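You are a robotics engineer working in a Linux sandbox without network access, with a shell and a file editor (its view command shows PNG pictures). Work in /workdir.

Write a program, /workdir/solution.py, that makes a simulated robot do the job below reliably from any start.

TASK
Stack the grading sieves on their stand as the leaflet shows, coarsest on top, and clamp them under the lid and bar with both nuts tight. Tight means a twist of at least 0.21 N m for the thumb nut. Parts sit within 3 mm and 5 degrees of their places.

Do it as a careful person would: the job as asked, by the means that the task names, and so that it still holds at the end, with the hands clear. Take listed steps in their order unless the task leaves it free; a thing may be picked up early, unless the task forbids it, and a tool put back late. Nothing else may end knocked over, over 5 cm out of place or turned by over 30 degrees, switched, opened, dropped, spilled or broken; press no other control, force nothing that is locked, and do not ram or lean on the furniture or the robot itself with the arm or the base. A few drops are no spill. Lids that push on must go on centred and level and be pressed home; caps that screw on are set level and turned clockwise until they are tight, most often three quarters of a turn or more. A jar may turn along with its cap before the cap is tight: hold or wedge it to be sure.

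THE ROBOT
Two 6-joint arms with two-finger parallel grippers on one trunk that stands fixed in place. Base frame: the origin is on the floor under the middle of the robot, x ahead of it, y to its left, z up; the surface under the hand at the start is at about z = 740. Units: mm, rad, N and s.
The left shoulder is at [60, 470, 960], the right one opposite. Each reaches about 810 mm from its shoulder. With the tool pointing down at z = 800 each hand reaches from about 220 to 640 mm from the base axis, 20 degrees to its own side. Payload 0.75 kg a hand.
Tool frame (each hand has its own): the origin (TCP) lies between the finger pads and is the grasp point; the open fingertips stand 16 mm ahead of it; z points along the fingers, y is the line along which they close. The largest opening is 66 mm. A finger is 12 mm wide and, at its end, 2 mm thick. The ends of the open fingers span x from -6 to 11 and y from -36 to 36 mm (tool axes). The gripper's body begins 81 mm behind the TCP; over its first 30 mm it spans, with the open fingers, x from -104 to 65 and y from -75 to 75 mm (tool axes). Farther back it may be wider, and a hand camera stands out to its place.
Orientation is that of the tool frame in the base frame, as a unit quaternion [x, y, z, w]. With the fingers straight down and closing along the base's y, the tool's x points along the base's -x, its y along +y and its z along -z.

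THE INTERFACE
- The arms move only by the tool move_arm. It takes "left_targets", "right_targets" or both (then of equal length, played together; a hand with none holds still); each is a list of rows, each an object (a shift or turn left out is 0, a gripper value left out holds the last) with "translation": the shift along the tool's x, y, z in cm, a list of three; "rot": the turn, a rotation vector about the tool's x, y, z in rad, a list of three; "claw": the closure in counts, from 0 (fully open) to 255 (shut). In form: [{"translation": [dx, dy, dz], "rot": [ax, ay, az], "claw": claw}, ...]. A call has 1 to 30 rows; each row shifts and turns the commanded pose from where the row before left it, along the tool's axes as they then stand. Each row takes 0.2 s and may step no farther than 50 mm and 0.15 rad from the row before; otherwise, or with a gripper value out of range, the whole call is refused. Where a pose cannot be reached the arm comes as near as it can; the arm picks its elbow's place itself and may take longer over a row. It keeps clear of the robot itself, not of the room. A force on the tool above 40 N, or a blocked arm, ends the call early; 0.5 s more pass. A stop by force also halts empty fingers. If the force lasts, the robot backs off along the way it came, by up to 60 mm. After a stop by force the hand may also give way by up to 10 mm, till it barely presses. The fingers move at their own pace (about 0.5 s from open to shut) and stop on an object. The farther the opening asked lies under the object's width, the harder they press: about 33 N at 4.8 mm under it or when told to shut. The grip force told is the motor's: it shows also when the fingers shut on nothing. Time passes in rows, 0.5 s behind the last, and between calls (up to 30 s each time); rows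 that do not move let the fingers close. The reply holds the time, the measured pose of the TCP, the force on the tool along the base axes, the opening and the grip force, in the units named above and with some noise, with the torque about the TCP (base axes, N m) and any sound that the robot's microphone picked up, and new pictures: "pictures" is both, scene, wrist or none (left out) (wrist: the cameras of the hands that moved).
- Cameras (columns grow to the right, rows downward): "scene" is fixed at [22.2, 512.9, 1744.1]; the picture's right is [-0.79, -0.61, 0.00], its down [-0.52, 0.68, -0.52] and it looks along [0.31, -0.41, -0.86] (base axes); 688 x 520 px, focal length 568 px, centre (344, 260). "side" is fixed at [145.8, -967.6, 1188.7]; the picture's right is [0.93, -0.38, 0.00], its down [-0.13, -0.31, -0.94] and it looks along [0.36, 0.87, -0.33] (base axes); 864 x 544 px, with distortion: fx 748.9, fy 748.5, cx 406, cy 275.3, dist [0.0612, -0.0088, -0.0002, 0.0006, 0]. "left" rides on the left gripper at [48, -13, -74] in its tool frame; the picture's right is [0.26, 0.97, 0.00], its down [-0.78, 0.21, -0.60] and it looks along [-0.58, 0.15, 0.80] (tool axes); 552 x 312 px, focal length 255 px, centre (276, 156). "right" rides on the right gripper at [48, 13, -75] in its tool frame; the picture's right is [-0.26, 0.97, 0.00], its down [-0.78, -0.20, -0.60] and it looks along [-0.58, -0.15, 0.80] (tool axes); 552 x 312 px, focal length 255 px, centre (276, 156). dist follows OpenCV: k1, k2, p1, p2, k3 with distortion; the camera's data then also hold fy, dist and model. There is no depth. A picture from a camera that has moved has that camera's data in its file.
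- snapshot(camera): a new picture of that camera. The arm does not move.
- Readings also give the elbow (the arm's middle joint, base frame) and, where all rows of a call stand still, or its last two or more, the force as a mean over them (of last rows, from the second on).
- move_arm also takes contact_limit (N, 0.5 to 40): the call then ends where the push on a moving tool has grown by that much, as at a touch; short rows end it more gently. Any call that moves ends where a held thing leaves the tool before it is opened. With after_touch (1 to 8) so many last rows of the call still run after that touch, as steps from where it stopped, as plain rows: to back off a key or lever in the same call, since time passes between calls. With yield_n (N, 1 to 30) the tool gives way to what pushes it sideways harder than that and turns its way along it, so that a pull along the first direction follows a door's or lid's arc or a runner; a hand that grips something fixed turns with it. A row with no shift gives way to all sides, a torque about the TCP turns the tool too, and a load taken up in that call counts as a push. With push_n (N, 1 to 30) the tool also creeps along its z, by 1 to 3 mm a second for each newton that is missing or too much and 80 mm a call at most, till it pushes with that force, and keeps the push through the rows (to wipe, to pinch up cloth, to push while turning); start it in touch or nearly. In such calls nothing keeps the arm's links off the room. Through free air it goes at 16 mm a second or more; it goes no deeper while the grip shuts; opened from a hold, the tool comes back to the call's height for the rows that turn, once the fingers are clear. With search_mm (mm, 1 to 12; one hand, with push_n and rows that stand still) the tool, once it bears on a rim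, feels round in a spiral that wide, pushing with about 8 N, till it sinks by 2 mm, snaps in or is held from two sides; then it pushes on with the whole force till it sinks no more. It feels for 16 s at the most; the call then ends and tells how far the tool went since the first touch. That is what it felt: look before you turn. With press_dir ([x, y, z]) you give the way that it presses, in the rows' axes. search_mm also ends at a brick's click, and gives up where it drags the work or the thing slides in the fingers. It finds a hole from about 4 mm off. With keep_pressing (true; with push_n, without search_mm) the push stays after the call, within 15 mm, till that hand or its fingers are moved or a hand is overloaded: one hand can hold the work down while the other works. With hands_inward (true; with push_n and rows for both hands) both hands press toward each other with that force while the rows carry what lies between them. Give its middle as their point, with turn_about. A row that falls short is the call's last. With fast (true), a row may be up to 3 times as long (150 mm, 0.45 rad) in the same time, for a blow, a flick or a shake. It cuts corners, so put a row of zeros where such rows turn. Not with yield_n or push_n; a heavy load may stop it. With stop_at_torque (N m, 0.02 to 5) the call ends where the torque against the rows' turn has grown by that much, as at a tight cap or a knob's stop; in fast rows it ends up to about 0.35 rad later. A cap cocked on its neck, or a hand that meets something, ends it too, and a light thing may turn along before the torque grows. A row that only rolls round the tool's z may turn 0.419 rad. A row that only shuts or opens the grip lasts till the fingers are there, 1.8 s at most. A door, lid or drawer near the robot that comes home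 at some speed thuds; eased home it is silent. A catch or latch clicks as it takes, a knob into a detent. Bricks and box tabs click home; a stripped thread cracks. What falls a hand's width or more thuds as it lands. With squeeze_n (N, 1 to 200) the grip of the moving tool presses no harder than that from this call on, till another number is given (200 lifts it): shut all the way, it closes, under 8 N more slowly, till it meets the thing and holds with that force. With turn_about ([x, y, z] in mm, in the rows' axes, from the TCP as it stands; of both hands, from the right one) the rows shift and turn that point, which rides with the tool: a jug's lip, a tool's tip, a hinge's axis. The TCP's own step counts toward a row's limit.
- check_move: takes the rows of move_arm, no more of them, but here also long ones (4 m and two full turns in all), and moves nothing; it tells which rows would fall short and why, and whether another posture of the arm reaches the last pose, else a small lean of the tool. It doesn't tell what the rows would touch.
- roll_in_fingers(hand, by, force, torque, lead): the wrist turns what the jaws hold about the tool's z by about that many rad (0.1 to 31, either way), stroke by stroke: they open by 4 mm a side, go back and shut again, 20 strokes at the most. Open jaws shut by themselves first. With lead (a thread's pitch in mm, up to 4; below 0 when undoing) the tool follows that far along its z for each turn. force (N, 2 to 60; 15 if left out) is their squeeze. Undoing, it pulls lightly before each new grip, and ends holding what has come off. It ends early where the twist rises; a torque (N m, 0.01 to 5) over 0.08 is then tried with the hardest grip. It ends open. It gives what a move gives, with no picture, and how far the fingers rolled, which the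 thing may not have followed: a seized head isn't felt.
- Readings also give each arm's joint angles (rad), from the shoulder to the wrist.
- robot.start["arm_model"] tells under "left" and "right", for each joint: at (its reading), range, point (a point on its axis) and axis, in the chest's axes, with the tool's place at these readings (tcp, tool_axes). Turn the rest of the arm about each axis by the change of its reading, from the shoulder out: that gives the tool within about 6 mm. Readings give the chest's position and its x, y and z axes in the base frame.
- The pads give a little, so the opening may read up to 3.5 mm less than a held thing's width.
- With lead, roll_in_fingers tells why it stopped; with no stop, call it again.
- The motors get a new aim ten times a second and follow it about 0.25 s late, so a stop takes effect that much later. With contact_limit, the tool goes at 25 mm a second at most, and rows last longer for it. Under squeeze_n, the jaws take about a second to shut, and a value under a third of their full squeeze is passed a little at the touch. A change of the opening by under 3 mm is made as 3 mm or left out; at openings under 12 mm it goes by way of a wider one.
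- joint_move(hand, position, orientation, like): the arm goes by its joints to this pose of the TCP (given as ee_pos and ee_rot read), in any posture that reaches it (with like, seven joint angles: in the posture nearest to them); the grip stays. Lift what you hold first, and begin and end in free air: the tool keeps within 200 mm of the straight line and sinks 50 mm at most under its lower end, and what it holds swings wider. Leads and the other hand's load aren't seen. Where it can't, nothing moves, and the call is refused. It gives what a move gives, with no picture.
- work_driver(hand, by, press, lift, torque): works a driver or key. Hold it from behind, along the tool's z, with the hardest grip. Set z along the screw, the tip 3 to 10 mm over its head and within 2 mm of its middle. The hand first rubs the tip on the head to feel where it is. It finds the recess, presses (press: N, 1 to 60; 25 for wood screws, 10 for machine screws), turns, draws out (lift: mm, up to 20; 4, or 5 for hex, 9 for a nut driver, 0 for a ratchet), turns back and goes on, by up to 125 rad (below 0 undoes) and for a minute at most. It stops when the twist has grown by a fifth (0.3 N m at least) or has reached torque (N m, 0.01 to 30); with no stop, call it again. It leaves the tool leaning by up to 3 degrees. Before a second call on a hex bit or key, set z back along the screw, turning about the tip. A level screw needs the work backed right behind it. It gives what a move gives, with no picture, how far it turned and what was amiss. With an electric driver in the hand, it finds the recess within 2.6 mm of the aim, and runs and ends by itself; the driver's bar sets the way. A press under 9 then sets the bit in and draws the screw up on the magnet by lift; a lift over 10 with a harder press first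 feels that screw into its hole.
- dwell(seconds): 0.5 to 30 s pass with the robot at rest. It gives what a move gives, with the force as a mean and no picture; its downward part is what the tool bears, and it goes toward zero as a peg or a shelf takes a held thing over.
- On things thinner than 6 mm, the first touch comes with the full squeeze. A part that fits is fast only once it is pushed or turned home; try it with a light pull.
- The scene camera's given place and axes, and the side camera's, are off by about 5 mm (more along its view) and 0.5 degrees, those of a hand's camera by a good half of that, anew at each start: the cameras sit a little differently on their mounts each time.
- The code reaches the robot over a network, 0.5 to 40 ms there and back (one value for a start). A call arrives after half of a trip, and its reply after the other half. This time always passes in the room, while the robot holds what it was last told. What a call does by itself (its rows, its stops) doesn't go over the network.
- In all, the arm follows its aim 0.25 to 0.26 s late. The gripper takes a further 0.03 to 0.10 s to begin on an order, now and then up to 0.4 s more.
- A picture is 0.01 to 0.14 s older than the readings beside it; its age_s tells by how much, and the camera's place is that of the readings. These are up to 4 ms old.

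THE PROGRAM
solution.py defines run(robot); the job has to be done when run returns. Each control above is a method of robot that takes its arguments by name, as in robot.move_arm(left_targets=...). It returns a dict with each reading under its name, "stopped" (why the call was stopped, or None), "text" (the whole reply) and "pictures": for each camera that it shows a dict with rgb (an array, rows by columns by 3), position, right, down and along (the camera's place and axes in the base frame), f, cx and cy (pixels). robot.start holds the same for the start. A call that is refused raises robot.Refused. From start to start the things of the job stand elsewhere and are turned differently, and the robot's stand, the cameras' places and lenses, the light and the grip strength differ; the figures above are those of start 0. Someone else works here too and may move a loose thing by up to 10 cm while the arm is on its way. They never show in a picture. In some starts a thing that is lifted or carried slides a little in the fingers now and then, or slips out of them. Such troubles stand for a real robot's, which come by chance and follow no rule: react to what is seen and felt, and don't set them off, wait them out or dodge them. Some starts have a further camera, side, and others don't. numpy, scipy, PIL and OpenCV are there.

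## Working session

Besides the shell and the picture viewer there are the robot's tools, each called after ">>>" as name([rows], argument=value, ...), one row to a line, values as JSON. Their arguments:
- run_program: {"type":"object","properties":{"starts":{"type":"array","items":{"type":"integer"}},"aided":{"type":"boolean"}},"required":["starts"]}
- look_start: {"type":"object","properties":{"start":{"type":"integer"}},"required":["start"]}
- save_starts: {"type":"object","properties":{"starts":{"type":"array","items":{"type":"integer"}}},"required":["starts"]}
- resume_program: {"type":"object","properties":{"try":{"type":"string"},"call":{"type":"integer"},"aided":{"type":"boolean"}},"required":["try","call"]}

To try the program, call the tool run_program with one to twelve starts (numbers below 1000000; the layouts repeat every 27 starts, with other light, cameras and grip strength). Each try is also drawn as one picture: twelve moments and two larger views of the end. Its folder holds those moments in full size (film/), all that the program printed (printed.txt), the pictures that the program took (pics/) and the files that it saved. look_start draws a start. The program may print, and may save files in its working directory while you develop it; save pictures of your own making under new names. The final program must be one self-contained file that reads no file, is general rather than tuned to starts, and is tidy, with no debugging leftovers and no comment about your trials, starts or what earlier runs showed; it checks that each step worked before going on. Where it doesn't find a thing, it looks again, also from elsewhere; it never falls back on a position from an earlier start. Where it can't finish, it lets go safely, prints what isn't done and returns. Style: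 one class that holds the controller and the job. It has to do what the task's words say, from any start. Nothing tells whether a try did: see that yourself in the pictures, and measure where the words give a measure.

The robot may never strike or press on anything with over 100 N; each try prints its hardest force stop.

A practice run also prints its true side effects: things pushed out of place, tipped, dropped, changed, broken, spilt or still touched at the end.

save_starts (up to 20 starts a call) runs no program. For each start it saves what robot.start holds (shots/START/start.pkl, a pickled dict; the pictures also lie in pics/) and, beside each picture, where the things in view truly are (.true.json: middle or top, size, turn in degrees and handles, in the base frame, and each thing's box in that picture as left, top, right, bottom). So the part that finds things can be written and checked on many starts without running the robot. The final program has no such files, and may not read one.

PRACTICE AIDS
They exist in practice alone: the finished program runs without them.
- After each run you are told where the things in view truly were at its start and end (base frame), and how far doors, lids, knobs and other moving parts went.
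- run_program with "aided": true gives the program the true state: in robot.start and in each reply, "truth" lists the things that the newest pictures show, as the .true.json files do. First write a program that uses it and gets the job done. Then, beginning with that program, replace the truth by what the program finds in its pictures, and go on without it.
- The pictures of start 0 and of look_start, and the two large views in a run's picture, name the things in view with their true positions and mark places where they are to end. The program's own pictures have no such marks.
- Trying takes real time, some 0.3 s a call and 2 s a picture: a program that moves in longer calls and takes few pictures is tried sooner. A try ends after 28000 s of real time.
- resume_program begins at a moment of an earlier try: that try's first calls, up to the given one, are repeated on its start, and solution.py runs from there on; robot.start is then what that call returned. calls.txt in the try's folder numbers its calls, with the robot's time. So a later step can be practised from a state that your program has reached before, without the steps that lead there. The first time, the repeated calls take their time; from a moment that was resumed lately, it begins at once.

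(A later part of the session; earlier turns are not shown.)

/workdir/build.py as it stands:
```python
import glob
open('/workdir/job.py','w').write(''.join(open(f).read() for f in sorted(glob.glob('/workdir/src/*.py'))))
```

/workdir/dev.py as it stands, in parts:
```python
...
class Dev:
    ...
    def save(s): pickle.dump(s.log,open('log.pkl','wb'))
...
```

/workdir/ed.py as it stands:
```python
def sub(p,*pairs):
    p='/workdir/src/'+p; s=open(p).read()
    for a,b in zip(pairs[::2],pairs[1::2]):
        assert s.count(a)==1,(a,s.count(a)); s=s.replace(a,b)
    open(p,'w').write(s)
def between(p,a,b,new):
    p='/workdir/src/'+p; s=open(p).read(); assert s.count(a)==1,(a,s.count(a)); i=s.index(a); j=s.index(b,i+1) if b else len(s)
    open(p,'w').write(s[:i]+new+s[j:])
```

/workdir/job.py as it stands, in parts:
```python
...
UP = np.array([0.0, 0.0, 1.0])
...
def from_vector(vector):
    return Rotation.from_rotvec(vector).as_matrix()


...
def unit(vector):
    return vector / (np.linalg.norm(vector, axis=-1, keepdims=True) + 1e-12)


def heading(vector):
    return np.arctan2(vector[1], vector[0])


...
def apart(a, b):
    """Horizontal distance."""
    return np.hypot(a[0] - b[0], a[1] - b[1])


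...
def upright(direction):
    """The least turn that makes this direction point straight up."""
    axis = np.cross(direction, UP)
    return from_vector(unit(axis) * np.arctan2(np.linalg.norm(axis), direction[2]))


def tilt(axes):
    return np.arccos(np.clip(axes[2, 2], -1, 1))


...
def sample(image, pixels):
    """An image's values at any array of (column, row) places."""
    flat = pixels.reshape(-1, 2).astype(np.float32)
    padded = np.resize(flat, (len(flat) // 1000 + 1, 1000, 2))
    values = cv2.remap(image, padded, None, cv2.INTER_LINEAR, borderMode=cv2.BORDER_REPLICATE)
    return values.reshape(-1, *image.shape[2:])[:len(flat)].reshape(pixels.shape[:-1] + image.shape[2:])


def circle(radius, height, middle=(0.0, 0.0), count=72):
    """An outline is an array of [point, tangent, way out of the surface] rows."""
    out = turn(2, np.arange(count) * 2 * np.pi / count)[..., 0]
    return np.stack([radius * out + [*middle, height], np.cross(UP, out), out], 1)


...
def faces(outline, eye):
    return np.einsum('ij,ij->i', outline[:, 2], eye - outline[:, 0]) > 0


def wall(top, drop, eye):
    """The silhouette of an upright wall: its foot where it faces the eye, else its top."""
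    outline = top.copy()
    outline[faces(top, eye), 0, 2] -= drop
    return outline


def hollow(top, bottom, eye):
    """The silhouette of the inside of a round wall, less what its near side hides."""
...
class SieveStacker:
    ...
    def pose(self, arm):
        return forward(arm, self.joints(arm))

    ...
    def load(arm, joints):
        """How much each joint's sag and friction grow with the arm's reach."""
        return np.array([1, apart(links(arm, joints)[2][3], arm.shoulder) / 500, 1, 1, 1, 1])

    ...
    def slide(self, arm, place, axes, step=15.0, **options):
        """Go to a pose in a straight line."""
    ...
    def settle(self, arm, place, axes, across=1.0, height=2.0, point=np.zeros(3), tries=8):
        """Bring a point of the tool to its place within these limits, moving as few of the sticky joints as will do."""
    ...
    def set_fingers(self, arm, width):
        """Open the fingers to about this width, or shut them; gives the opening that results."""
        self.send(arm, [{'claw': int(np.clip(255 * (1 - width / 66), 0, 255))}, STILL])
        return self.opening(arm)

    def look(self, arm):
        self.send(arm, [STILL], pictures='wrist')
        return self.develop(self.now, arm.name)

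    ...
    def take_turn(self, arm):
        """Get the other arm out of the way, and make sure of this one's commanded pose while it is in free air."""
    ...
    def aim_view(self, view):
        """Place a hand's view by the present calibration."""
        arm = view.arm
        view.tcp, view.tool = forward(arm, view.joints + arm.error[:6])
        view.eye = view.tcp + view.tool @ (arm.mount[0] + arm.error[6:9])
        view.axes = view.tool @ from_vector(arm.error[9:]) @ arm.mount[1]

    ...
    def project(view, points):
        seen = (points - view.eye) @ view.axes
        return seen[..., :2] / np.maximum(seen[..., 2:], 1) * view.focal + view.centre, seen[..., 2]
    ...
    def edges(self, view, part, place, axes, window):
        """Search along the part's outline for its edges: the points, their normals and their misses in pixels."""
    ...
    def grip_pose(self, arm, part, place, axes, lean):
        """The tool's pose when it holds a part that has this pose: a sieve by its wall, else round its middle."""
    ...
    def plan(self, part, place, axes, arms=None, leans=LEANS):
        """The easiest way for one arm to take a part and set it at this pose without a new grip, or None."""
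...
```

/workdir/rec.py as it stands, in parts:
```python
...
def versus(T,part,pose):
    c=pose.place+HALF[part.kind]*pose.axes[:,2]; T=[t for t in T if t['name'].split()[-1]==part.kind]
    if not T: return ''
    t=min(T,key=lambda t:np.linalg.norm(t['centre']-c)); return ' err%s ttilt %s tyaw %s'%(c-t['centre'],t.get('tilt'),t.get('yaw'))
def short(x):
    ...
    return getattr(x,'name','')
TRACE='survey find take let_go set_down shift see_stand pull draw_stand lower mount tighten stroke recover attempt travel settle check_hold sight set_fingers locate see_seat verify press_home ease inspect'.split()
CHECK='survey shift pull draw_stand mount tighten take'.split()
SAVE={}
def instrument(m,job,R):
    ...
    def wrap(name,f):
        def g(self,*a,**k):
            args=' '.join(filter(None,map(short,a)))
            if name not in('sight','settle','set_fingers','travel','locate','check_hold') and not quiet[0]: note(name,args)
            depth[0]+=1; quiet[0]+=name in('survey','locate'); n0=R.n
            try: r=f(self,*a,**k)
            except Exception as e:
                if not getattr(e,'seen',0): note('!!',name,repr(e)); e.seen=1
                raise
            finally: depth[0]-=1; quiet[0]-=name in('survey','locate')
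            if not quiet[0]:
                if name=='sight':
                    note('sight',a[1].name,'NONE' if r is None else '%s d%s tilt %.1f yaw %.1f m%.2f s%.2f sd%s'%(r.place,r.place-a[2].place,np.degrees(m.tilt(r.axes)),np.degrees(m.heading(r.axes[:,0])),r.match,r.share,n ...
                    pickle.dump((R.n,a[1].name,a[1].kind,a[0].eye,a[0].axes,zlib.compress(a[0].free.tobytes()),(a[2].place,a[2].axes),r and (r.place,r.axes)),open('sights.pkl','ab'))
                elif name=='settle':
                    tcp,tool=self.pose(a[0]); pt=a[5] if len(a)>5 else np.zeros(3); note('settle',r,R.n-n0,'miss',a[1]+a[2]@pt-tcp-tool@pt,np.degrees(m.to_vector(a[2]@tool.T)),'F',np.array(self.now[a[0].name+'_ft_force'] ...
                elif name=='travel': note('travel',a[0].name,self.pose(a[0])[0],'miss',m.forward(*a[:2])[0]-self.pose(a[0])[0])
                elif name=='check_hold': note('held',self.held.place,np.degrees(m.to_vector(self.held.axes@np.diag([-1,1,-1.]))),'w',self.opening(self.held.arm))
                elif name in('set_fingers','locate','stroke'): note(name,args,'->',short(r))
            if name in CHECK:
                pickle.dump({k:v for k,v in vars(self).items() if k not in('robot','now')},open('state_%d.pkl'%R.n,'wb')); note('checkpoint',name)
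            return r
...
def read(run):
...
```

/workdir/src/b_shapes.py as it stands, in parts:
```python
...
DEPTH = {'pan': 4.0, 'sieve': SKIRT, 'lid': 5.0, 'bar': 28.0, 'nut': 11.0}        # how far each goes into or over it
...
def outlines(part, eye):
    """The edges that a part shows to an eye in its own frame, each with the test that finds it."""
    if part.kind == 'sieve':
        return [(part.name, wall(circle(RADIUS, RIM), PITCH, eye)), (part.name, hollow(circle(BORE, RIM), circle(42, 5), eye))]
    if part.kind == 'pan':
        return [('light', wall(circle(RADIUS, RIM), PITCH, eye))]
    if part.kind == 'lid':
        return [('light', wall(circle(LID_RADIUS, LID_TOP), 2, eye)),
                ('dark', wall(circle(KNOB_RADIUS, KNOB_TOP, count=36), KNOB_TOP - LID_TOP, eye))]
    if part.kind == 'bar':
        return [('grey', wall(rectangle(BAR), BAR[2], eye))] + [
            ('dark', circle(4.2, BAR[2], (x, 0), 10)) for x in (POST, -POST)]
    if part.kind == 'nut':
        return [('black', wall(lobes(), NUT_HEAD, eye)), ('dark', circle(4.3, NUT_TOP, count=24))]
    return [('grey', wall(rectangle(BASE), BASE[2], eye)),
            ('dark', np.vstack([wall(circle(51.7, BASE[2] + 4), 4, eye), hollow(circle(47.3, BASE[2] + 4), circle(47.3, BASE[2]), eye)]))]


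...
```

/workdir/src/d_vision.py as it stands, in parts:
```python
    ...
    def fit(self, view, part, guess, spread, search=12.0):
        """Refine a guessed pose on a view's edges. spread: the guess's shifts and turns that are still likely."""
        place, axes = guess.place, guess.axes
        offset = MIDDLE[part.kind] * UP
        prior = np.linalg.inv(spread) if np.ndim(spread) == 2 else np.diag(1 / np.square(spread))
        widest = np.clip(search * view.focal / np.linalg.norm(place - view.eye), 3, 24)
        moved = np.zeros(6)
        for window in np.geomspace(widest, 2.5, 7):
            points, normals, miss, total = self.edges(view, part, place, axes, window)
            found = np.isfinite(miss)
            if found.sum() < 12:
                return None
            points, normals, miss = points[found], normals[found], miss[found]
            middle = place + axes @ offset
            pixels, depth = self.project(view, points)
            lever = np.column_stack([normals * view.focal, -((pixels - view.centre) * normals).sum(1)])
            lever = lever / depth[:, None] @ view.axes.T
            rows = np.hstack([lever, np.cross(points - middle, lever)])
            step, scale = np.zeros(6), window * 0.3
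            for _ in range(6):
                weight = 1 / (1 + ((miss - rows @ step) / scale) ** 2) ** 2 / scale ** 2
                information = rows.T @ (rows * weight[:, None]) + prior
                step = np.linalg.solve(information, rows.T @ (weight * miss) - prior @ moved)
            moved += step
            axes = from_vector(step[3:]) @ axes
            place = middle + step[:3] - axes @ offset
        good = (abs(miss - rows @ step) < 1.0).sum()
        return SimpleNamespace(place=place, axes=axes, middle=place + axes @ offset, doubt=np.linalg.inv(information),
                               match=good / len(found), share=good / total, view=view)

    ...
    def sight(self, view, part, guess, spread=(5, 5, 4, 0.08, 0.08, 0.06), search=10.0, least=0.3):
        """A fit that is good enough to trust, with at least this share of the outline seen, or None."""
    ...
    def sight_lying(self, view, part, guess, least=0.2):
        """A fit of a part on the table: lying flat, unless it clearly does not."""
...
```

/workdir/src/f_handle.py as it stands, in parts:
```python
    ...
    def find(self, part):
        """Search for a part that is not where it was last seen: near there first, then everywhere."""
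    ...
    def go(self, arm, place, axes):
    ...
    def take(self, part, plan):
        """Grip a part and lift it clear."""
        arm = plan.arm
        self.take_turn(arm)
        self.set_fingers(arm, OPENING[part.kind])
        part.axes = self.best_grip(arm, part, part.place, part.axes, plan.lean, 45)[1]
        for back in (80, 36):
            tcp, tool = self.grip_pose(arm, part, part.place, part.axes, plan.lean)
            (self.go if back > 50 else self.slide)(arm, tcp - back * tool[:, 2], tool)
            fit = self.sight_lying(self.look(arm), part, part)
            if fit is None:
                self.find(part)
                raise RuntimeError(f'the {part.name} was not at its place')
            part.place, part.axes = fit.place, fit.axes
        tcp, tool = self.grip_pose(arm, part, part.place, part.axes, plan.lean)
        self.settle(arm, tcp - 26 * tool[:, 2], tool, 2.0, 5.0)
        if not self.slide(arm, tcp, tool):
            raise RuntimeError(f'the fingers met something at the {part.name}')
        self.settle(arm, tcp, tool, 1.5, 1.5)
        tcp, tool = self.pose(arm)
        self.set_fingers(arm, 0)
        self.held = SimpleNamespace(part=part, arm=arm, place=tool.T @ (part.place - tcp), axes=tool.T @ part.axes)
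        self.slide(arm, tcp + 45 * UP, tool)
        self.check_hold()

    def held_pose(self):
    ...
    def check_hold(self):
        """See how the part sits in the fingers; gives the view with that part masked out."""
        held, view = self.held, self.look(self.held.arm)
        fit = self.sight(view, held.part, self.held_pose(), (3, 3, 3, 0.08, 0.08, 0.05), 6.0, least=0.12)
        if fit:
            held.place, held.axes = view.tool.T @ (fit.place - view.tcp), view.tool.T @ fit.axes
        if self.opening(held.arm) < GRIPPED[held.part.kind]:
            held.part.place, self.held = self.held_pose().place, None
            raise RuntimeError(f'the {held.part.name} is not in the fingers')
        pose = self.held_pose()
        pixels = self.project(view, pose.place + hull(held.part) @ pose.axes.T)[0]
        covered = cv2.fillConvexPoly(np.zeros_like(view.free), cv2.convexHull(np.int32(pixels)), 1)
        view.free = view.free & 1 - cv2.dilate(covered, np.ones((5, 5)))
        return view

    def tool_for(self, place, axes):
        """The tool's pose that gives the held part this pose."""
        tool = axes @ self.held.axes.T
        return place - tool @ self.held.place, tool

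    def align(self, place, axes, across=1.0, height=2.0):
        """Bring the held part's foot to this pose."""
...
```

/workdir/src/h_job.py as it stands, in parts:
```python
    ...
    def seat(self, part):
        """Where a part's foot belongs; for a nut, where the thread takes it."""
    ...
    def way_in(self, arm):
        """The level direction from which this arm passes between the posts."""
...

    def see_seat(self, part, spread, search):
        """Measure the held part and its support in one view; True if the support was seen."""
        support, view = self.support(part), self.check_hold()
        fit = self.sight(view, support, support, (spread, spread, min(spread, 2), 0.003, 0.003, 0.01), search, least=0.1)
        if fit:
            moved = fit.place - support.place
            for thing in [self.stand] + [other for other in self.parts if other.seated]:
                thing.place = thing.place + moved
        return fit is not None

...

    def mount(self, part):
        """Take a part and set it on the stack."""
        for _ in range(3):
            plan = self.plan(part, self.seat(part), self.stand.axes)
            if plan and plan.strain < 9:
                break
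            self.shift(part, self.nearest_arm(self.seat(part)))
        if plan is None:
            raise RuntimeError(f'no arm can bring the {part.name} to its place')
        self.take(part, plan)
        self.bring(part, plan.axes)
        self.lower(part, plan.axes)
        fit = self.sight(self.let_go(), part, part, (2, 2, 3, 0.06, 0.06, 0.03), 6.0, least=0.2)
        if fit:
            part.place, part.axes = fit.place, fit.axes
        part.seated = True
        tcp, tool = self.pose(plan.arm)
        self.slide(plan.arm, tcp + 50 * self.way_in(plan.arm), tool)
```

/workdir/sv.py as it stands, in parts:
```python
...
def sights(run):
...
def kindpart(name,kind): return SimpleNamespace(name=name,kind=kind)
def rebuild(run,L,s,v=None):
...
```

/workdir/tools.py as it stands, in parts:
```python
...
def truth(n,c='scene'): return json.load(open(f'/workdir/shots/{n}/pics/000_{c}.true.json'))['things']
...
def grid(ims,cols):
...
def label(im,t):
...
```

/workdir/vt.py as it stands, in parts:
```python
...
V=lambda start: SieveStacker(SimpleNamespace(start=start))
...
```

View /workdir/v/a.png

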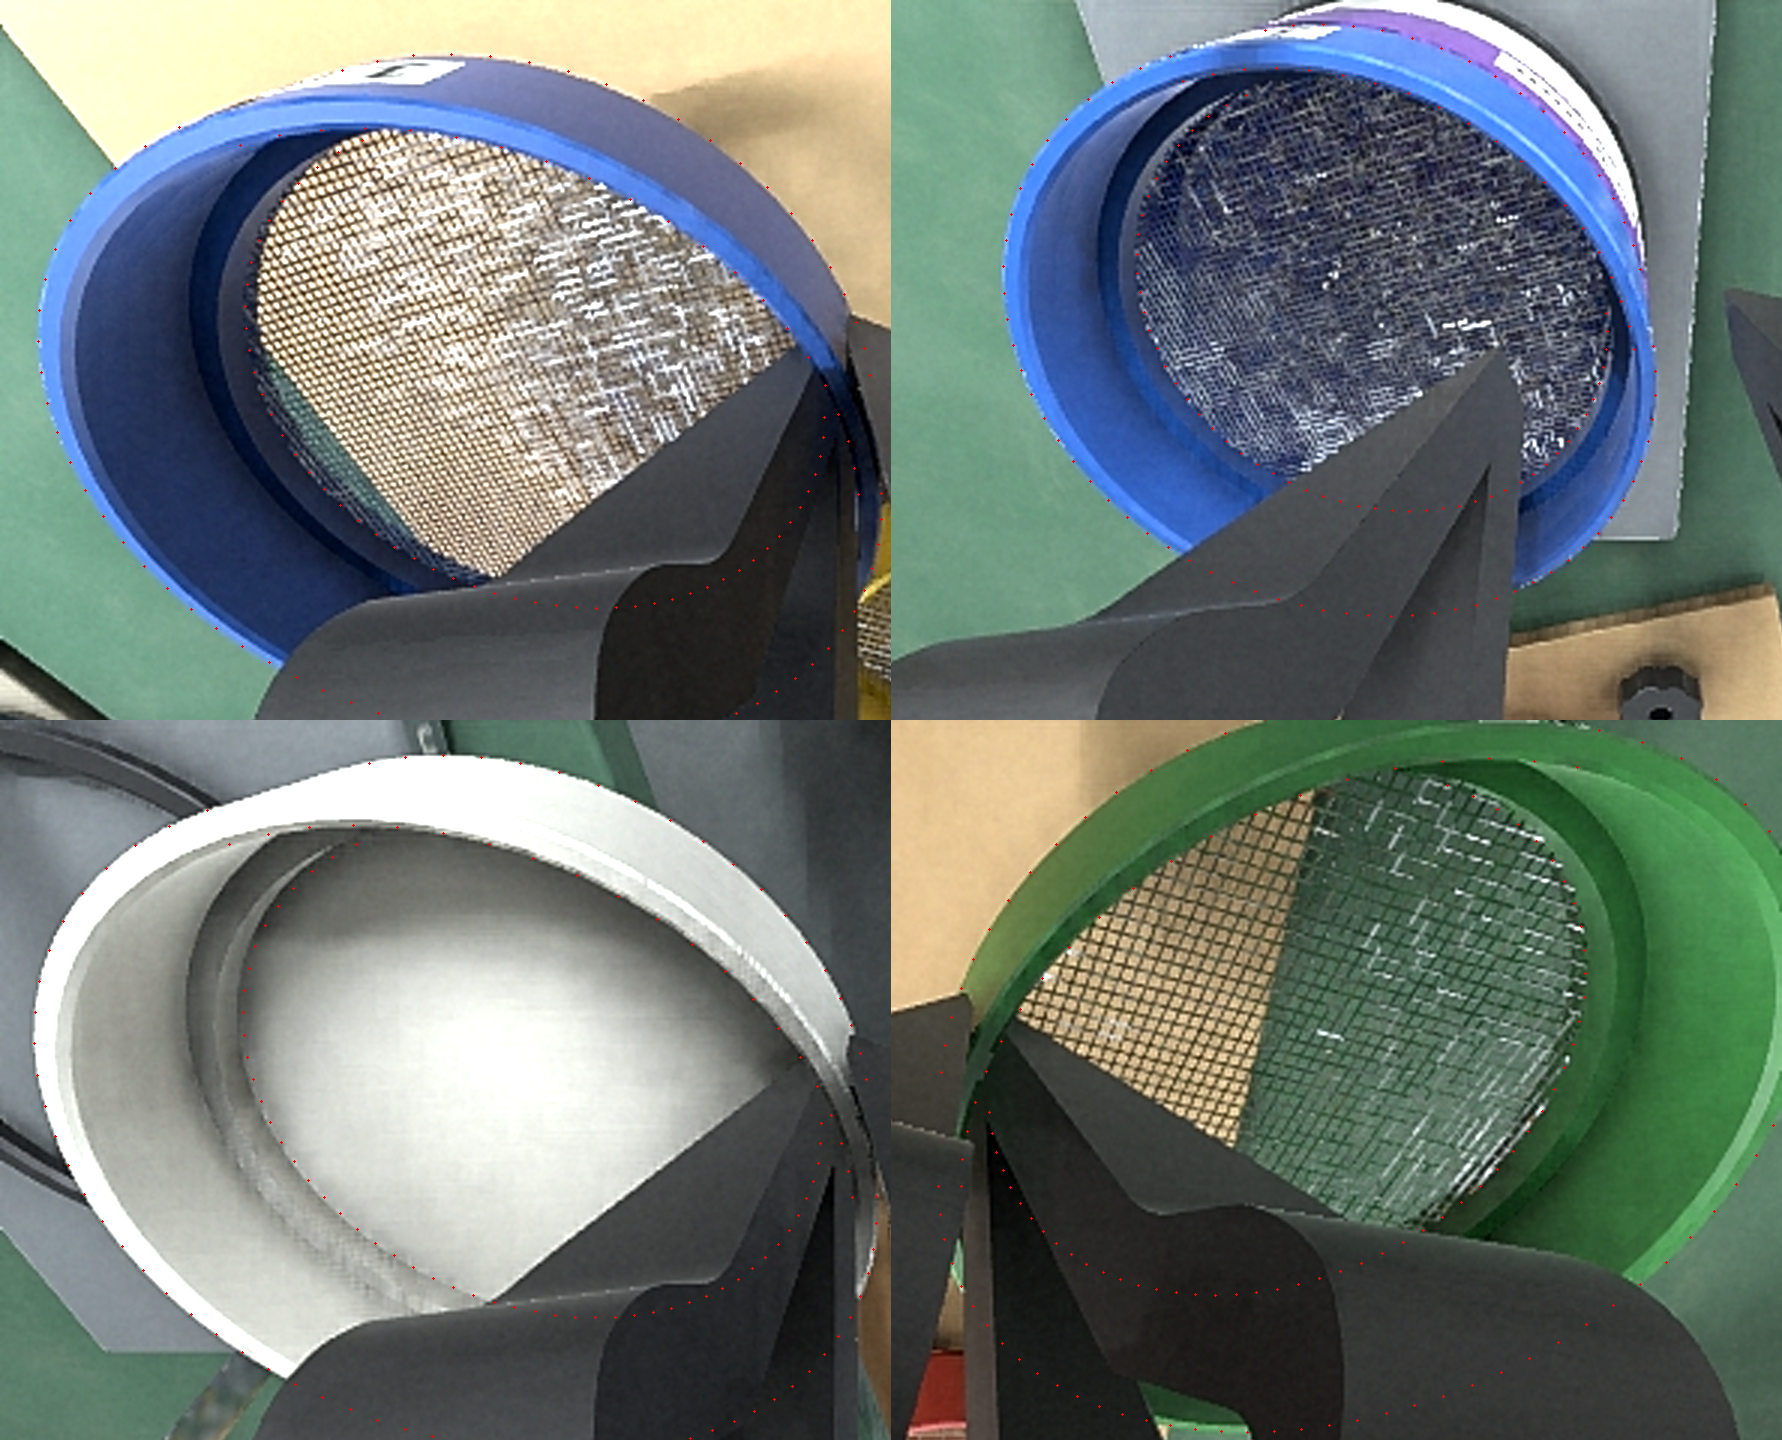

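```bash
cd /workdir && cat > t15.py <<'EOF'
from sv import *
import vt
from scipy.optimize import least_squares
obs=[]
def parts_of(eye):
    top=circle(49,29); f=faces(top,eye); h=hollow(circle(46.3,29),circle(42,5),eye)
    return [top[~f],wall(top,22,eye)[f],h[h[:,0,2]>20],h[h[:,0,2]<20]]
orig=vt.outlines
for run in ('015','016'):
    L=rec.read(run); seen=set()
    for s in sights(run):
        if s[2]!='sieve' or s[7] is None or s[0] in seen: continue
        seen.add(s[0]); v,w=rebuild(run,L,s); part=kindpart(*s[1:3]); P,R=s[7]; E=[]
        t=min([t for t in w.truth if 'grading' in t['name']],key=lambda t:np.linalg.norm(t['centre']-P-14.5*UP))
        for k in range(4):
            vt.outlines=lambda part,eye:[(part.name,parts_of(eye)[k])]
            pts,nrm,miss,_=v.edges(w,part,P,R,3.); ok=np.isfinite(miss)
            E.append(np.c_[(pts[ok]-P)@R,nrm[ok],(v.project(w,pts[ok])[0]*nrm[ok]).sum(1)+miss[ok],np.full(ok.sum(),k)])
        obs.append((v,w,P,R,np.vstack(E),t,s))
print(len(obs))
def res(x,split=False):
    G=np.array([[49,29],[49,x[0]],[x[1],x[2]],[x[3],x[4]]]); out=[]
    for i,(v,w,P,R,E,t,s) in enumerate(obs):
        d=x[6+5*i:11+5*i]; k=E[:,6].astype(int); p=np.c_[unit(E[:,:2])*G[k,:1],G[k,1]]
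        Rn=from_vector([d[3],d[4],0])@R
        r=E[:,5]-(v.project(w,P+d[:3]+p@Rn.T)[0]*E[:,3:5]).sum(1)-x[5]
        out.append(r)
        if not split and t['tilt']==0 and t['centre'][2]<765: out.append(Rn[:2,2]/0.001)
        if not split: out.append(np.array([(P[2]+d[2]+14.5-t['centre'][2])/.7]))
    return out if split else np.concatenate(out)
x=np.r_[7,46.3,29,42,5,0,np.zeros(5*len(obs))]
r=least_squares(res,x,loss='cauchy',f_scale=.4,x_scale=np.r_[np.ones(6),np.tile([1,1,1,.01,.01],len(obs))],max_nfev=15)
np.set_printoptions(precision=2); print(r.x[:6]); R_=np.concatenate(res(r.x,True)); K=np.concatenate([o[4][:,6] for o in obs])
for k in range(4): print(k,(K==k).sum(),np.percentile(R_[K==k],[10,25,50,75,90]))
for i,o in enumerate(obs): print(o[6][0],o[6][1][:3],np.round(o[2]+r.x[6+5*i:9+5*i]+14.5*UP-o[5]['centre'],1),end='; ')
EOF
python t15.py
```

```text
30
[ 7.66 46.1  28.76 42.48  4.29  0.06]
0 704 [-0.48 -0.19  0.01  0.15  0.34]
1 341 [-0.52 -0.2  -0.    0.16  0.44]
2 415 [-1.05 -0.28  0.02  0.59  1.69]
3 780 [-1.36 -0.54  0.08  1.12  2.19]
49 yel [-0.4  2.6  1.3]; 51 yel [-0.5  2.6 -0.2]; 60 yel [-1.1  2.7 -0.5]; 62 yel [-0.8  2.2  0.9]; 69 yel [-1.3  1.7  1. ]; 194 pur [-1.5 -1.7  1.5]; 196 pur [-2.  -2.2  0.7]; 201 pur [-2.1 -1.9 -0.5]; 203 pur [ 0.6  2.5 -1.4]; 205 pur [ 0.8  3.3 -1. ]; 212 pur [ 0.6  3.8 -2.1]; 215 pur [ 0.7  2.9 -1.2]; 218 pur [ 0.2  3.1 -0. ]; 224 blu [-0.4  3.2  2.1]; 226 blu [-0.4  2.4  1.4]; 231 blu [-1.   2.   0.9]; 234 blu [-0.2  1.6 -3. ]; 236 blu [-0.6  2.  -1.8]; 244 blu [-0.3  1.3 -2.2]; 247 blu [ 0.6  1.6 -2.8]; 250 blu [ 0.6  1.8 -0.1]; 256 gre [-1.8  2.5 -0. ]; 258 gre [-1.6  2.1 -0.4]; 263 gre [-1.   2.5 -2.4]; 265 gre [ 0.7  2.5 -0.6]; 267 gre [ 1.4  3.8 -1.5]; 273 gre [ 1.4  2.7 -0.7]; 275 gre [ 0.7  2.9 -1.2]; 278 gre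 [0.8 2.6 0.3]; 284 yel [-1.3  0.9  2.4]; 
```

```bash
cd /workdir && python - <<'EOF'
import sys; sys.path.insert(0,'/workdir')
from sv import *
from scipy.optimize import least_squares
np.set_printoptions(precision=2)
print({t['name']:t['size'] for t in tools.truth(0)})
for s in (27,28,29,33,35,37):
    st=pickle.load(open(f'/workdir/v/state_014_start{s}.pkl','rb')); v=V(tools.load(s)); v.__dict__.update(st)
    T=[t for n,k,r in rec.read(f'014_start{s}') for t in r.get('truth',[]) if 'grading' in t['name'] and t['tilt']==0]
    S=[]
    for x in v.sightings:
        t=min(T,key=lambda t:apart(t['centre'],x.mark.point))
        if apart(t['centre'],x.mark.point)<12: S.append((x,np.array(t['centre'])+3.2*UP))
    def res(p):
        for k,a in enumerate(v.arms): a.error=p[12*k:12*k+12]
        out=[p[:24]/np.tile(np.r_[np.array([1.5,1.5,2,3,3,3])*DEG,[2.]*3,[.3*DEG]*3],2)]
        for x,P in S:
            v.aim_view(x.view); ray=x.ray*p[24]*[p[25],p[25],1]
            out.append(x.whiten@(x.view.axes.T@(P-x.view.eye)-ray))
        return np.concatenate(out)
    r=least_squares(res,np.r_[np.zeros(24),1,1],loss='soft_l1',x_scale='jac'); print(s,len(S),'scale %.4f lateral %.4f'%tuple(r.x[24:]),'mount',r.x[6:9],r.x[18:21],'sd',np.sqrt(np.diag(np.linalg.inv(r.jac.T@r.jac)))[24:]*100)
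EOF
```

```text
{'sieve stand': [190.0, 130.0, 229.0], 'catch pan': [98.0, 98.0, 29.0], 'grading sieve': [98.0, 98.0, 29.0], 'sieve lid': [100.0, 100.0, 25.0], 'clamp bar': [176.0, 26.0, 10.0], 'thumb nut': [31.0, 31.0, 16.0], 'parts board': [300.0, 330.0, 8.0]}
27 37 scale 0.9971 lateral 1.0070 mount [ 0.32 -0.2   3.67] [-0.41  0.92  0.87] sd [0.5  0.48]
28 35 scale 0.9952 lateral 1.0033 mount [-0.36  3.87  1.01] [-1.04 -0.77 -1.49] sd [0.54 0.52]
29 30 scale 0.9988 lateral 1.0046 mount [-3.61  0.04  0.73] [ 1.65  2.23 -7.  ] sd [0.72 0.72]
33 25 scale 1.0022 lateral 0.9994 mount [2.22 1.63 0.54] [-1.54  0.02  0.79] sd [0.56 0.55]
35 25 scale 1.0015 lateral 0.9974 mount [ 0.54 -0.55 -1.38] [-1.57 -1.05  5.66] sd [0.63 0.67]
37 26 scale 0.9956 lateral 1.0032 mount [ 0.85 -4.12 -0.37] [-1.1   0.12  6.91] sd [0.58 0.58]
```

```bash
cd /workdir && python - <<'EOF'
from ed import *
sub('b_shapes.py',"circle(42, 5)","circle(42.4, 4.5)")
between('h_job.py',"    def see_seat(","    def mount(",'''    def see_support(self, part, plan):
        """Measure the top of the stack with the empty hand, from where that hand will bring the part."""
        arm, support = plan.arm, self.support(part)
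        self.take_turn(arm)
        self.set_fingers(arm, 66)
        tcp, tool = self.grip_pose(arm, part, self.seat(part) + (DEPTH[part.kind] + 30) * UP, plan.axes, plan.lean)
        self.go(arm, tcp + 60 * self.way_in(arm), tool)
        self.slide(arm, tcp, tool)
        fit = self.sight(self.look(arm), support, support, (5, 5, 3, 0.01, 0.01, 0.02), least=0.15)
        self.leave(arm)
        if fit is None:
            raise RuntimeError(f'the {support.name} is not at its place')
        moved = fit.place - support.place
        for thing in [self.stand] + [other for other in self.parts if other.seated]:
            thing.place = thing.place + moved

    def leave(self, arm):
        tcp, tool = self.pose(arm)
        self.slide(arm, tcp + 60 * self.way_in(arm), tool, 25.0)

    def bring(self, part, axes):
        """Carry the held part in between the posts and line it up just over its seat."""
        arm, mouth = self.held.arm, self.seat(part) + DEPTH[part.kind] * UP
        self.go(arm, *self.tool_for(mouth + 25 * UP + 80 * self.way_in(arm), axes))
        self.check_hold()
        self.slide(arm, *self.tool_for(mouth + 20 * UP, axes))
        self.slide(arm, *self.tool_for(mouth + 6 * UP, axes), 8.0)
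        self.check_hold()
        self.align(mouth + 4 * UP, axes, 0.8)

    def lower(self, part, axes):
        self.slide(self.held.arm, *self.tool_for(self.seat(part) - 3 * UP, axes), 4.0)
        self.check_hold()

''')
sub('h_job.py',"        self.take(part, plan)\n","        self.see_support(part, plan)\n        self.take(part, plan)\n","""        tcp, tool = self.pose(plan.arm)
        self.slide(plan.arm, tcp + 50 * self.way_in(plan.arm), tool)
""","        self.leave(plan.arm)\n")
between('f_handle.py',"        for back in (80, 36):","        tcp, tool = self.grip_pose(arm, part, part.place, part.axes, plan.lean)\n        self.settle(arm, tcp - 26",'''        for back in (80, 36):
            tcp, tool = self.grip_pose(arm, part, part.place, part.axes, plan.lean)
            (self.go if back > 50 else self.slide)(arm, tcp - back * tool[:, 2], tool)
            fit = self.sight_lying(self.look(arm), part, part)
            if fit is None:
                self.find(part)
                raise RuntimeError(f'the {part.name} was not at its place')
            part.place, part.axes = fit.place, upright(fit.axes[:, 2]).T @ upright(part.axes[:, 2]) @ part.axes
            if part.kind == 'bar':
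                part.axes = fit.axes
''')
between('f_handle.py',"        pose = self.held_pose()\n        pixels","    def tool_for","\n")
sub('f_handle.py','"""See how the part sits in the fingers; gives the view with that part masked out."""','"""See how the part sits in the fingers."""',
"            held.place, held.axes = view.tool.T @ (fit.place - view.tcp), view.tool.T @ fit.axes\n","            held.place, held.axes = view.tool.T @ (fit.place - view.tcp), view.tool.T @ fit.axes\n",
"            part.place, part.axes = fit.place, upright(fit.axes[:, 2]).T @ upright(part.axes[:, 2]) @ part.axes\n            if part.kind == 'bar':\n                part.axes = fit.axes\n","            part.place, part.axes = fit.place, fit.axes\n")
sub('d_vision.py',"""            return None
        if part.kind in ('pan', 'lid') and""","""            return None
        if part.kind != 'bar' and part.kind != 'stand':
            fit.axes = from_vector(np.cross(guess.axes[:, 2], fit.axes[:, 2])) @ guess.axes
        if part.kind in ('pan', 'lid') and""")
s=open('/workdir/rec.py').read()
s=s.replace("' err%s ttilt %s tyaw %s'%(c-t['centre'],t.get('tilt'),t.get('yaw'))","' err%s T%s/%s'%(c-t['centre'],t.get('tilt'),t.get('yaw'))")
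s=s.replace("'%s d%s tilt %.1f yaw %.1f m%.2f s%.2f sd%s'%(r.place,r.place-a[2].place,np.degrees(m.tilt(r.axes)),np.degrees(m.heading(r.axes[:,0])),r.match,r.share,np.sqrt(np.diag(r.doubt))[:3])","'%s d%s t%.1f y%.1f m%.2f s%.2f'%(r.place,r.place-a[2].place,np.degrees(m.tilt(r.axes)),np.degrees(m.heading(r.axes[:,0])),r.match,r.share)")
s=s.replace("see_seat","see_support bring").replace("mount tighten take'","mount tighten bring'")
open('/workdir/rec.py','w').write(s)
EOF
python build.py; grep checkpoint runs/016_start0/trace.txt | tail -3
cat > tr.sh <<'EOF'
#!/bin/bash
# tr.sh run [from [to [exclude-regex]]]
f=$(ls -d /workdir/runs/$1* | tail -1)/trace.txt
awk -v a=${2:-0} -v b=${3:-99999} '$1>=a && $1<=b {$2=""; print}' $f | grep -v -E "${4:-checkpoint|set_fingers|travel}" | sed 's/\[ /[/g; s/ \]/]/g' | cut -c1-150
EOF
chmod +x tr.sh
cat > solution.py <<'EOF'
import sys; sys.path.insert(0,'/workdir')
import rec
def do(j,m):
    for p in j.layers:
        for _ in range(2):
            try:
                if not p.seated: j.mount(p)
            except RuntimeError as e:
                if 'at its place' not in str(e): raise
def run(robot): rec.run(robot,do,('016',279))
EOF
```

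```text
 251  395.2  checkpoint mount
 263  413.6   checkpoint take
 279  437.6  checkpoint mount
```

>>> resume_program(try="016_start0", call=279, aided=true)

```text
start 0: the program ran to its end; ended at 704 s after 172 calls; force stops 0; side effects: none; picture: runs/017_start0/film.png
truly, at the start (base frame, mm): sieve stand middle [564.0, 32.0, 854.0], turned -87.0 degrees; catch pan middle [457.0, -235.0, 762.0], turned -88.0 degrees; grading sieve middle [368.0, 417.0, 762.0], turned -130.0 degrees; grading sieve middle [461.0, -371.0, 762.0], turned -88.0 degrees; grading sieve middle [648.0, 413.0, 762.0], turned 162.0 degrees; grading sieve middle [403.0, -69.0, 754.0], turned -35.0 degrees; grading sieve middle [468.0, 258.0, 762.0], turned -89.0 degrees; grading sieve middle [603.0, 260.0, 762.0], turned -89.0 degrees; sieve lid middle [646.0, -412.0, 760.0], turned 40.0 degrees; clamp bar middle [359.0, -306.0, 760.0], turned -88.0 degrees; thumb nut middle [443.0, 108.0, 748.0], turned -97.0 degrees; thumb nut middle [428.0, 38.0, 748.0], turned -37.0 degrees; parts board middle [494.0, -302.0, 747.0], turned -88.0 degrees; parts board middle [502.0, 327.0, 744.0], turned -89.0 degrees
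truly, at the end (base frame, mm): sieve stand middle [405.0, 23.0, 854.0], turned -105.0 degrees; catch pan middle [405.0, 23.0, 774.0], turned -1.0 degrees; grading sieve middle [406.0, 22.0, 796.0], turned 116.0 degrees; grading sieve middle [407.0, 22.0, 818.0], turned 0.0 degrees; grading sieve middle [407.0, 22.0, 840.0], turned 150.0 degrees; grading sieve middle [408.0, 22.0, 862.0], turned 21.0 degrees; grading sieve middle [408.0, 22.0, 884.0], turned 154.0 degrees; grading sieve middle [408.0, 21.0, 906.0], turned -110.0 degrees; sieve lid middle [417.0, 23.0, 931.0], turned 103.0 degrees; clamp bar middle [423.0, 24.0, 952.0], turned 75.0 degrees; thumb nut middle [522.0, 339.0, 756.0], turned 53.0 degrees; thumb nut middle [389.0, 208.0, 756.0], turned -60.0 degrees; parts board middle [502.0, 327.0, 744.0], turned -89.0 degrees; parts board middle [494.0, -302.0, 747.0], turned -88.0 degrees
real 231 s cpu 6 s
```

```bash
cd /workdir && ./tr.sh 017 279 999 'checkpoint|set_fingers|travel|settle True [012]|let_go|sight (yellow|orange|red) .* T0/-(35|89)'
```

```text
279  mount yellow
279  see_support yellow plan(right lean 10 strain 0.7)
285  sight green [403.4 26.5 824.8] d[-1.5 0.2 -0.6] t0.3 y-120.3 m0.79 s0.62 err[-0.6 2.4 -0.7] T0/149.0
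286  take yellow plan(right lean 10 strain 0.7)
297  settle True 3 miss [-0.6 -1.1 0.4] [-0.2 0.2 0.] F [-9.9 -4.4 2.1]
300  sight yellow [567.7 -303.9 788.8] d[-1.3 0.1 -2.3] t1.5 y17.8 m0.65 s0.39 err[-0.5 1.8 -0.7] T0/-37.0
300  held [6.3 -48.2 31.] [-0.6 8.8 0.] w 2.0
300  bring yellow
303  sight yellow [327.1 46. 876.5] d[0.2 -0.6 0.2] t1.4 y74.3 m0.77 s0.43 err[0.9 2.3 -3.] T1/20.0
303  held [6.8 -48.6 30.8] [0.6 9.7 -0.1] w 2.0
306  sight yellow [404.6 24.3 857.8] d[-0.1 -0. 0.] t0.4 y74.6 m0.78 s0.44 err[0.7 1.4 -2.7] T1/20.0
306  held [6.8 -48.5 30.7] [0.6 9.8 -0.1] w 2.0
310  settle True 4 miss [-0.5 0.1 -1.6] [0. 0.1 -0.1] F [10.8 18.3 -0.9]
310  lower yellow
312  sight yellow [405.4 25.8 845.8] d[0.2 0.1 0.6] t0.9 y74.9 m0.77 s0.42 err[0.2 1.8 -1.7] T0/20.0
312  held [6.6 -48.6 30.2] [1.1 9.5 -0.1] w 2.0
315  sight yellow [404.3 26.8 847.1] d[-1.2 1. 1.4] t0.8 y74.9 m0.74 s0.56 err[-0.9 2.7 -0.4] T0/20.0
316  mount orange
316  see_support orange plan(left lean 0 strain 0.0)
322  sight yellow [406.6 25.9 844.2] d[2.3 -0.9 -3.] t1.0 y74.9 m0.51 s0.42 err[1.4 2. -3.3] T0/20.0
323  take orange plan(left lean 0 strain 0.0)
334  sight orange [463.9 254.9 789.2] d[-2.2 -0.8 -1.] t2.1 y0.4 m0.52 s0.23 err[0.3 -2.5 -1.3] T0/-85.0
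334  held [1.5 46.5 29.7] [-1.7 1.4 0.6] w 1.6
334  bring orange
336  sight orange [330. 46.9 899.1] d[0.3 0.9 0.9] t3.2 y-120.2 m0.61 s0.26 err[0.7 2.2 -0.5] T2/154.0
336  held [2.4 46.2 28.8] [0.1 -1.1 0.6] w 1.6
339  sight orange [406.8 29.6 877.7] d[-0.6 1.2 0.6] t2.6 y-120.2 m0.56 s0.24 err[0.5 3. -0.8] T2/154.0
339  held [3.2 45.1 28.3] [-0.1 0.9 0.6] w 1.6
343  settle True 4 miss [-0.3 0.5 1.8] [-0.1 -0. 0.3] F [8.3 -11. -1.]
343  lower orange
345  sight orange [409.1 26. 868.4] d[0.8 -0.9 -1.1] t0.7 y-120.1 m0.65 s0.28 err[1. 3.1 -1.2] T1/154.0
345  held [2.9 46.3 29.4] [-0.6 0.4 0.6] w 1.6
348  sight orange [408.6 25.9 868.6] d[-0.5 -0.1 0.3] t0.7 y-120.1 m0.58 s0.42 err[0.5 2.8 -0.9] T0/154.0
349  mount red
349  see_support red plan(left lean 0 strain 0.0)
353  sight orange NONE
354  !! see_support RuntimeError('the orange is not at its place')
354  mount red
354  see_support red plan(left lean 0 strain 0.0)
358  sight orange [411. 25.6 867.6] d[2.4 -0.3 -1.] t1.4 y-120.1 m0.50 s0.39 err[2.8 2.4 -1.9] T0/154.0
359  take red plan(left lean 0 strain 0.0)
372  sight red NONE
372  held [-1.5 46.9 31.1] [0.2 0.1 0.3] w 1.6
372  bring red
374  sight red NONE
374  held [-1.5 46.9 31.1] [0.2 0.1 0.3] w 1.6
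377  sight red NONE
377  held [-1.5 46.9 31.1] [0.2 0.1 0.3] w 1.6
378  lower red
380  sight red NONE
380  held [-1.5 46.9 31.1] [0.2 0.1 0.3] w 1.6
383  sight red NONE
384  mount lid
384  see_support lid plan(right lean 20 strain 1.1)
390  sight red [420.7 30.4 896.2] d[8.4 6. 0.] t0.6 y-150.2 m0.55 s0.40 err[7.5 5.4 0.7] T15/-110.0
391  take lid plan(right lean 20 strain 1.1)
394  sight lid [647.3 -411. 749.8] d[0.2 -1.5 1.8] t0.0 y0.0 m0.83 s0.69 err[1.3 1. 2.3] T0/40.0
394  sight lid [647.3 -411. 749.7] d[0.2 -1.5 0.9] t0.3 y0.0 m0.83 s0.69 err[1.2 0.9 2.2] T0/40.0
396  sight lid [647.4 -411.8 750.] d[0.1 -0.7 2.] t0.1 y0.0 m0.78 s0.56 err[1.4 0.2 2.5] T0/40.0
396  sight lid [647.3 -411.6 749.] d[-0. -0.6 -0.8] t1.8 y0.0 m0.83 s0.60 err[0.9 0.4 1.5] T0/40.0
401  settle True 3 miss [0.2 -0.4 -0.8] [-0.4 -0.5 0.5] F [-7.7 -1.9 2.9]
404  sight lid [646.3 -409. 791.7] d[-0.1 -0. -0.6] t0.2 y0.4 m0.76 s0.36 err[0.3 2. 1.2] T0/40.0
404  held [6.7 -0.7 27.7] [0.1 19.1 -0.5] w 26.4
404  bring lid
407  sight lid [342.3 49.4 947.] d[-0.2 -0.1 0.2] t0.6 y60.1 m0.63 s0.30 err[0.5 3.4 -1.5] T0/100.0
407  held [6.8 -0.6 27.5] [-0.2 19.2 -0.4] w 26.4
410  sight lid [421.6 28.9 924.9] d[0.2 0.2 -0.3] t0.6 y59.6 m0.67 s0.31 err[0.6 3. -1.6] T1/99.0
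410  held [6.7 -0.6 27.9] [0.1 19.2 -0.5] w 26.4
413  settle True 3 miss [0.4 0.3 -0.9] [0.4 0.5 -0.4] F [4.8 6.2 -3.5]
413  lower lid
415  sight lid [421.1 30.2 920.1] d[-0. 0. -0.] t0.3 y60.0 m0.67 s0.31 err[1. 3.1 -0.4] T0/100.0
415  held [6.7 -0.6 27.9] [0.1 19.2 -0.5] w 26.4
418  sight lid [422.3 27.9 917.9] d[1.2 -2.2 -2.2] t17.6 y61.3 m0.71 s0.49 err[1.6 4.1 -1.2] T19/103.0
419  mount bar
419  see_support bar plan(right lean 20 strain 5.1)
423  sight lid [421.6 27.7 916.7] d[-0.7 -0.2 -1.2] t18.8 y61.6 m0.97 s0.58 err[0.7 3.7 -2.4] T19/103.0
424  take bar plan(right lean 20 strain 5.1)
428  sight bar [359.2 -307.2 752.2] d[-2.1 -3.8 -2.8] t0.0 y-88.3 m1.00 s0.66 err[0.2 -1.2 -2.8] T0/-88.0
428  sight bar [359.1 -304.9 753.5] d[-2.1 -1.5 -1.4] t3.4 y-88.3 m1.00 s0.65 err[-0.2 1.1 -1.5] T0/-88.0
430  sight bar [358.8 -306.2 753.3] d[-0.3 1. -1.7] t0.0 y-88.2 m0.94 s0.64 err[-0.2 -0.2 -1.7] T0/-88.0
430  sight bar [358.7 -306.6 753.] d[-0.4 0.7 0.8] t0.5 y-88.2 m0.93 s0.63 err[-0.2 -0.6 -2.] T0/-88.0
435  sight bar [359.7 -303.6 797.3] d[-0.9 1.1 0.9] t0.5 y-88.3 m0.95 s0.37 err[-0.3 1.4 -1.7] T0/-88.0
435  held [4.9 -0.6 15.9] [0.6 19.6 -0.2] w 25.2
435  bring bar
438  sight bar [343.5 47. 987.7] d[-0.3 -1.1 -0.2] t0.4 y74.6 m0.63 s0.24 err[0.5 3. -3.3] T1/74.0
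438  held [6.1 -0.6 15.7] [1.1 19.2 -0.3] w 25.2
441  sight bar [422.3 26.1 969.6] d[-0.2 -0.8 -0.3] t1.3 y74.6 m0.62 s0.23 err[0.4 1.1 -2.4] T2/74.0
441  held [6.9 -0.6 15.7] [0.4 18.7 -0.3] w 25.2
445  settle True 4 miss [-0.5 0.2 -1.] [-1. -0.3 -0.2] F [3. 4.5 -4.8]
445  lower bar
447  sight bar [423.9 24.9 944.5] d[-0.4 -0.5 0.9] t4.2 y74.5 m0.92 s0.34 err[-0. 1.2 -2.5] T5/74.0
447  held [7.1 -0.3 14.7] [-0.4 23.5 0.1] w 25.2
450  sight bar [423. 26.5 945.] d[-0.8 1.7 0.5] t3.2 y75.3 m0.77 s0.50 err[-0.2 2.3 -2.] T9/75.0
```

```bash
cd /workdir && python sv.py 017 1 0 322 336 353 358 372 377 383 390 415 423 441 447
```

```text
(no output)
```

View /workdir/v/a.png

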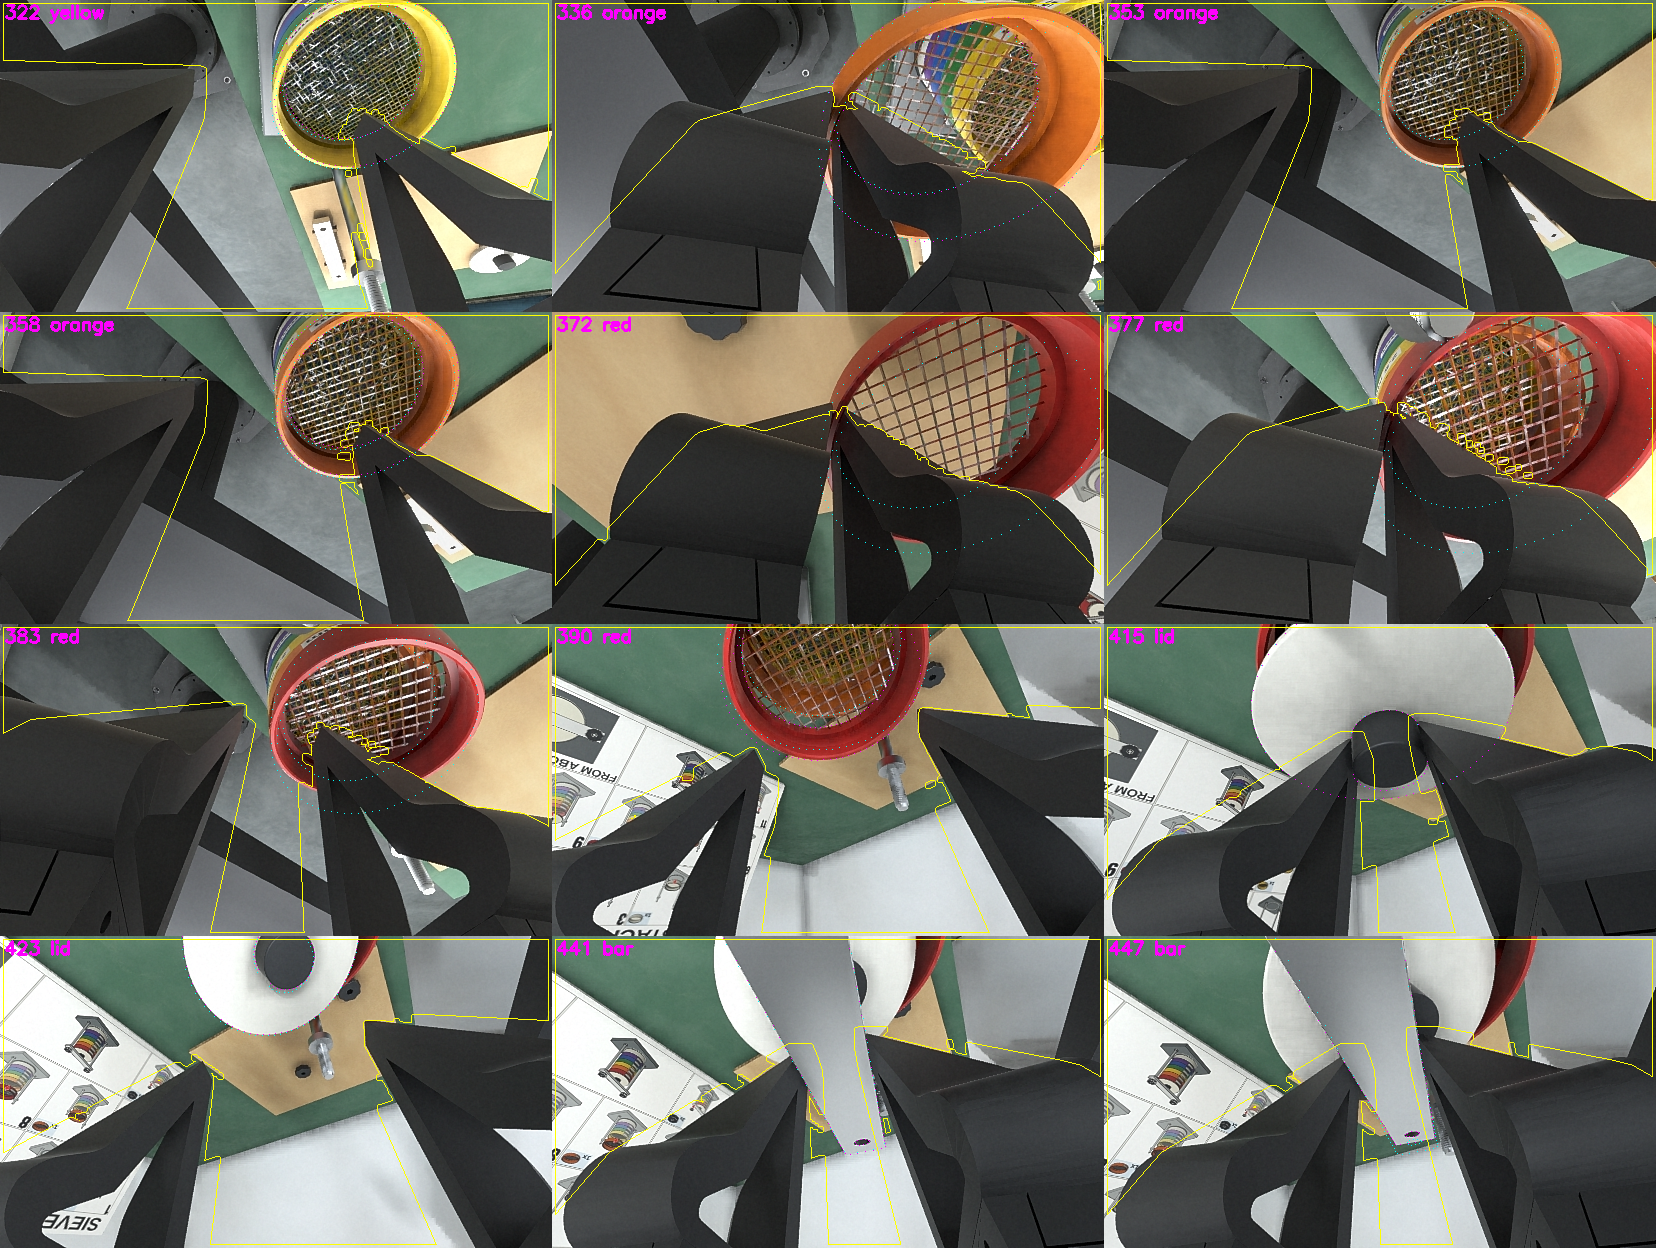

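```bash
cd /workdir && python - <<'EOF'
import sys; sys.path.insert(0,'/workdir')
from sv import *
ims=[]
for run,ns in (('016',(174,201,231,263,250)),('017',(300,334,372,322,358))):
    L=rec.read(run); S=sights(run)
    for n in ns:
        s=[s for s in S if s[0]==n][0]; v,w=rebuild(run,L,s); P,R=s[7] or s[6]
        e=R.T@(w.eye-P); a=heading(e)+np.linspace(0,2*np.pi,420); z=np.arange(40,-14,-.2)
        pts=np.stack(np.broadcast_arrays(46.2*np.cos(a)[None],46.2*np.sin(a)[None],z[:,None]),-1)
        px=v.project(w,P+pts@R.T)[0]; im=np.clip(sample(w.raw.astype('f4'),px)*1.2,0,255).astype('u1').copy(); im[(px<0).any(-1)|(px>[551,311]).any(-1)]=0
        for zz in range(-10,40,5): im[int((40-zz)*5),::12 if zz%10 else 4]=(0,255,255)
        ims.append(label(im,n))
save('a',grid(ims,4))
EOF
```

```text
(no output)
```

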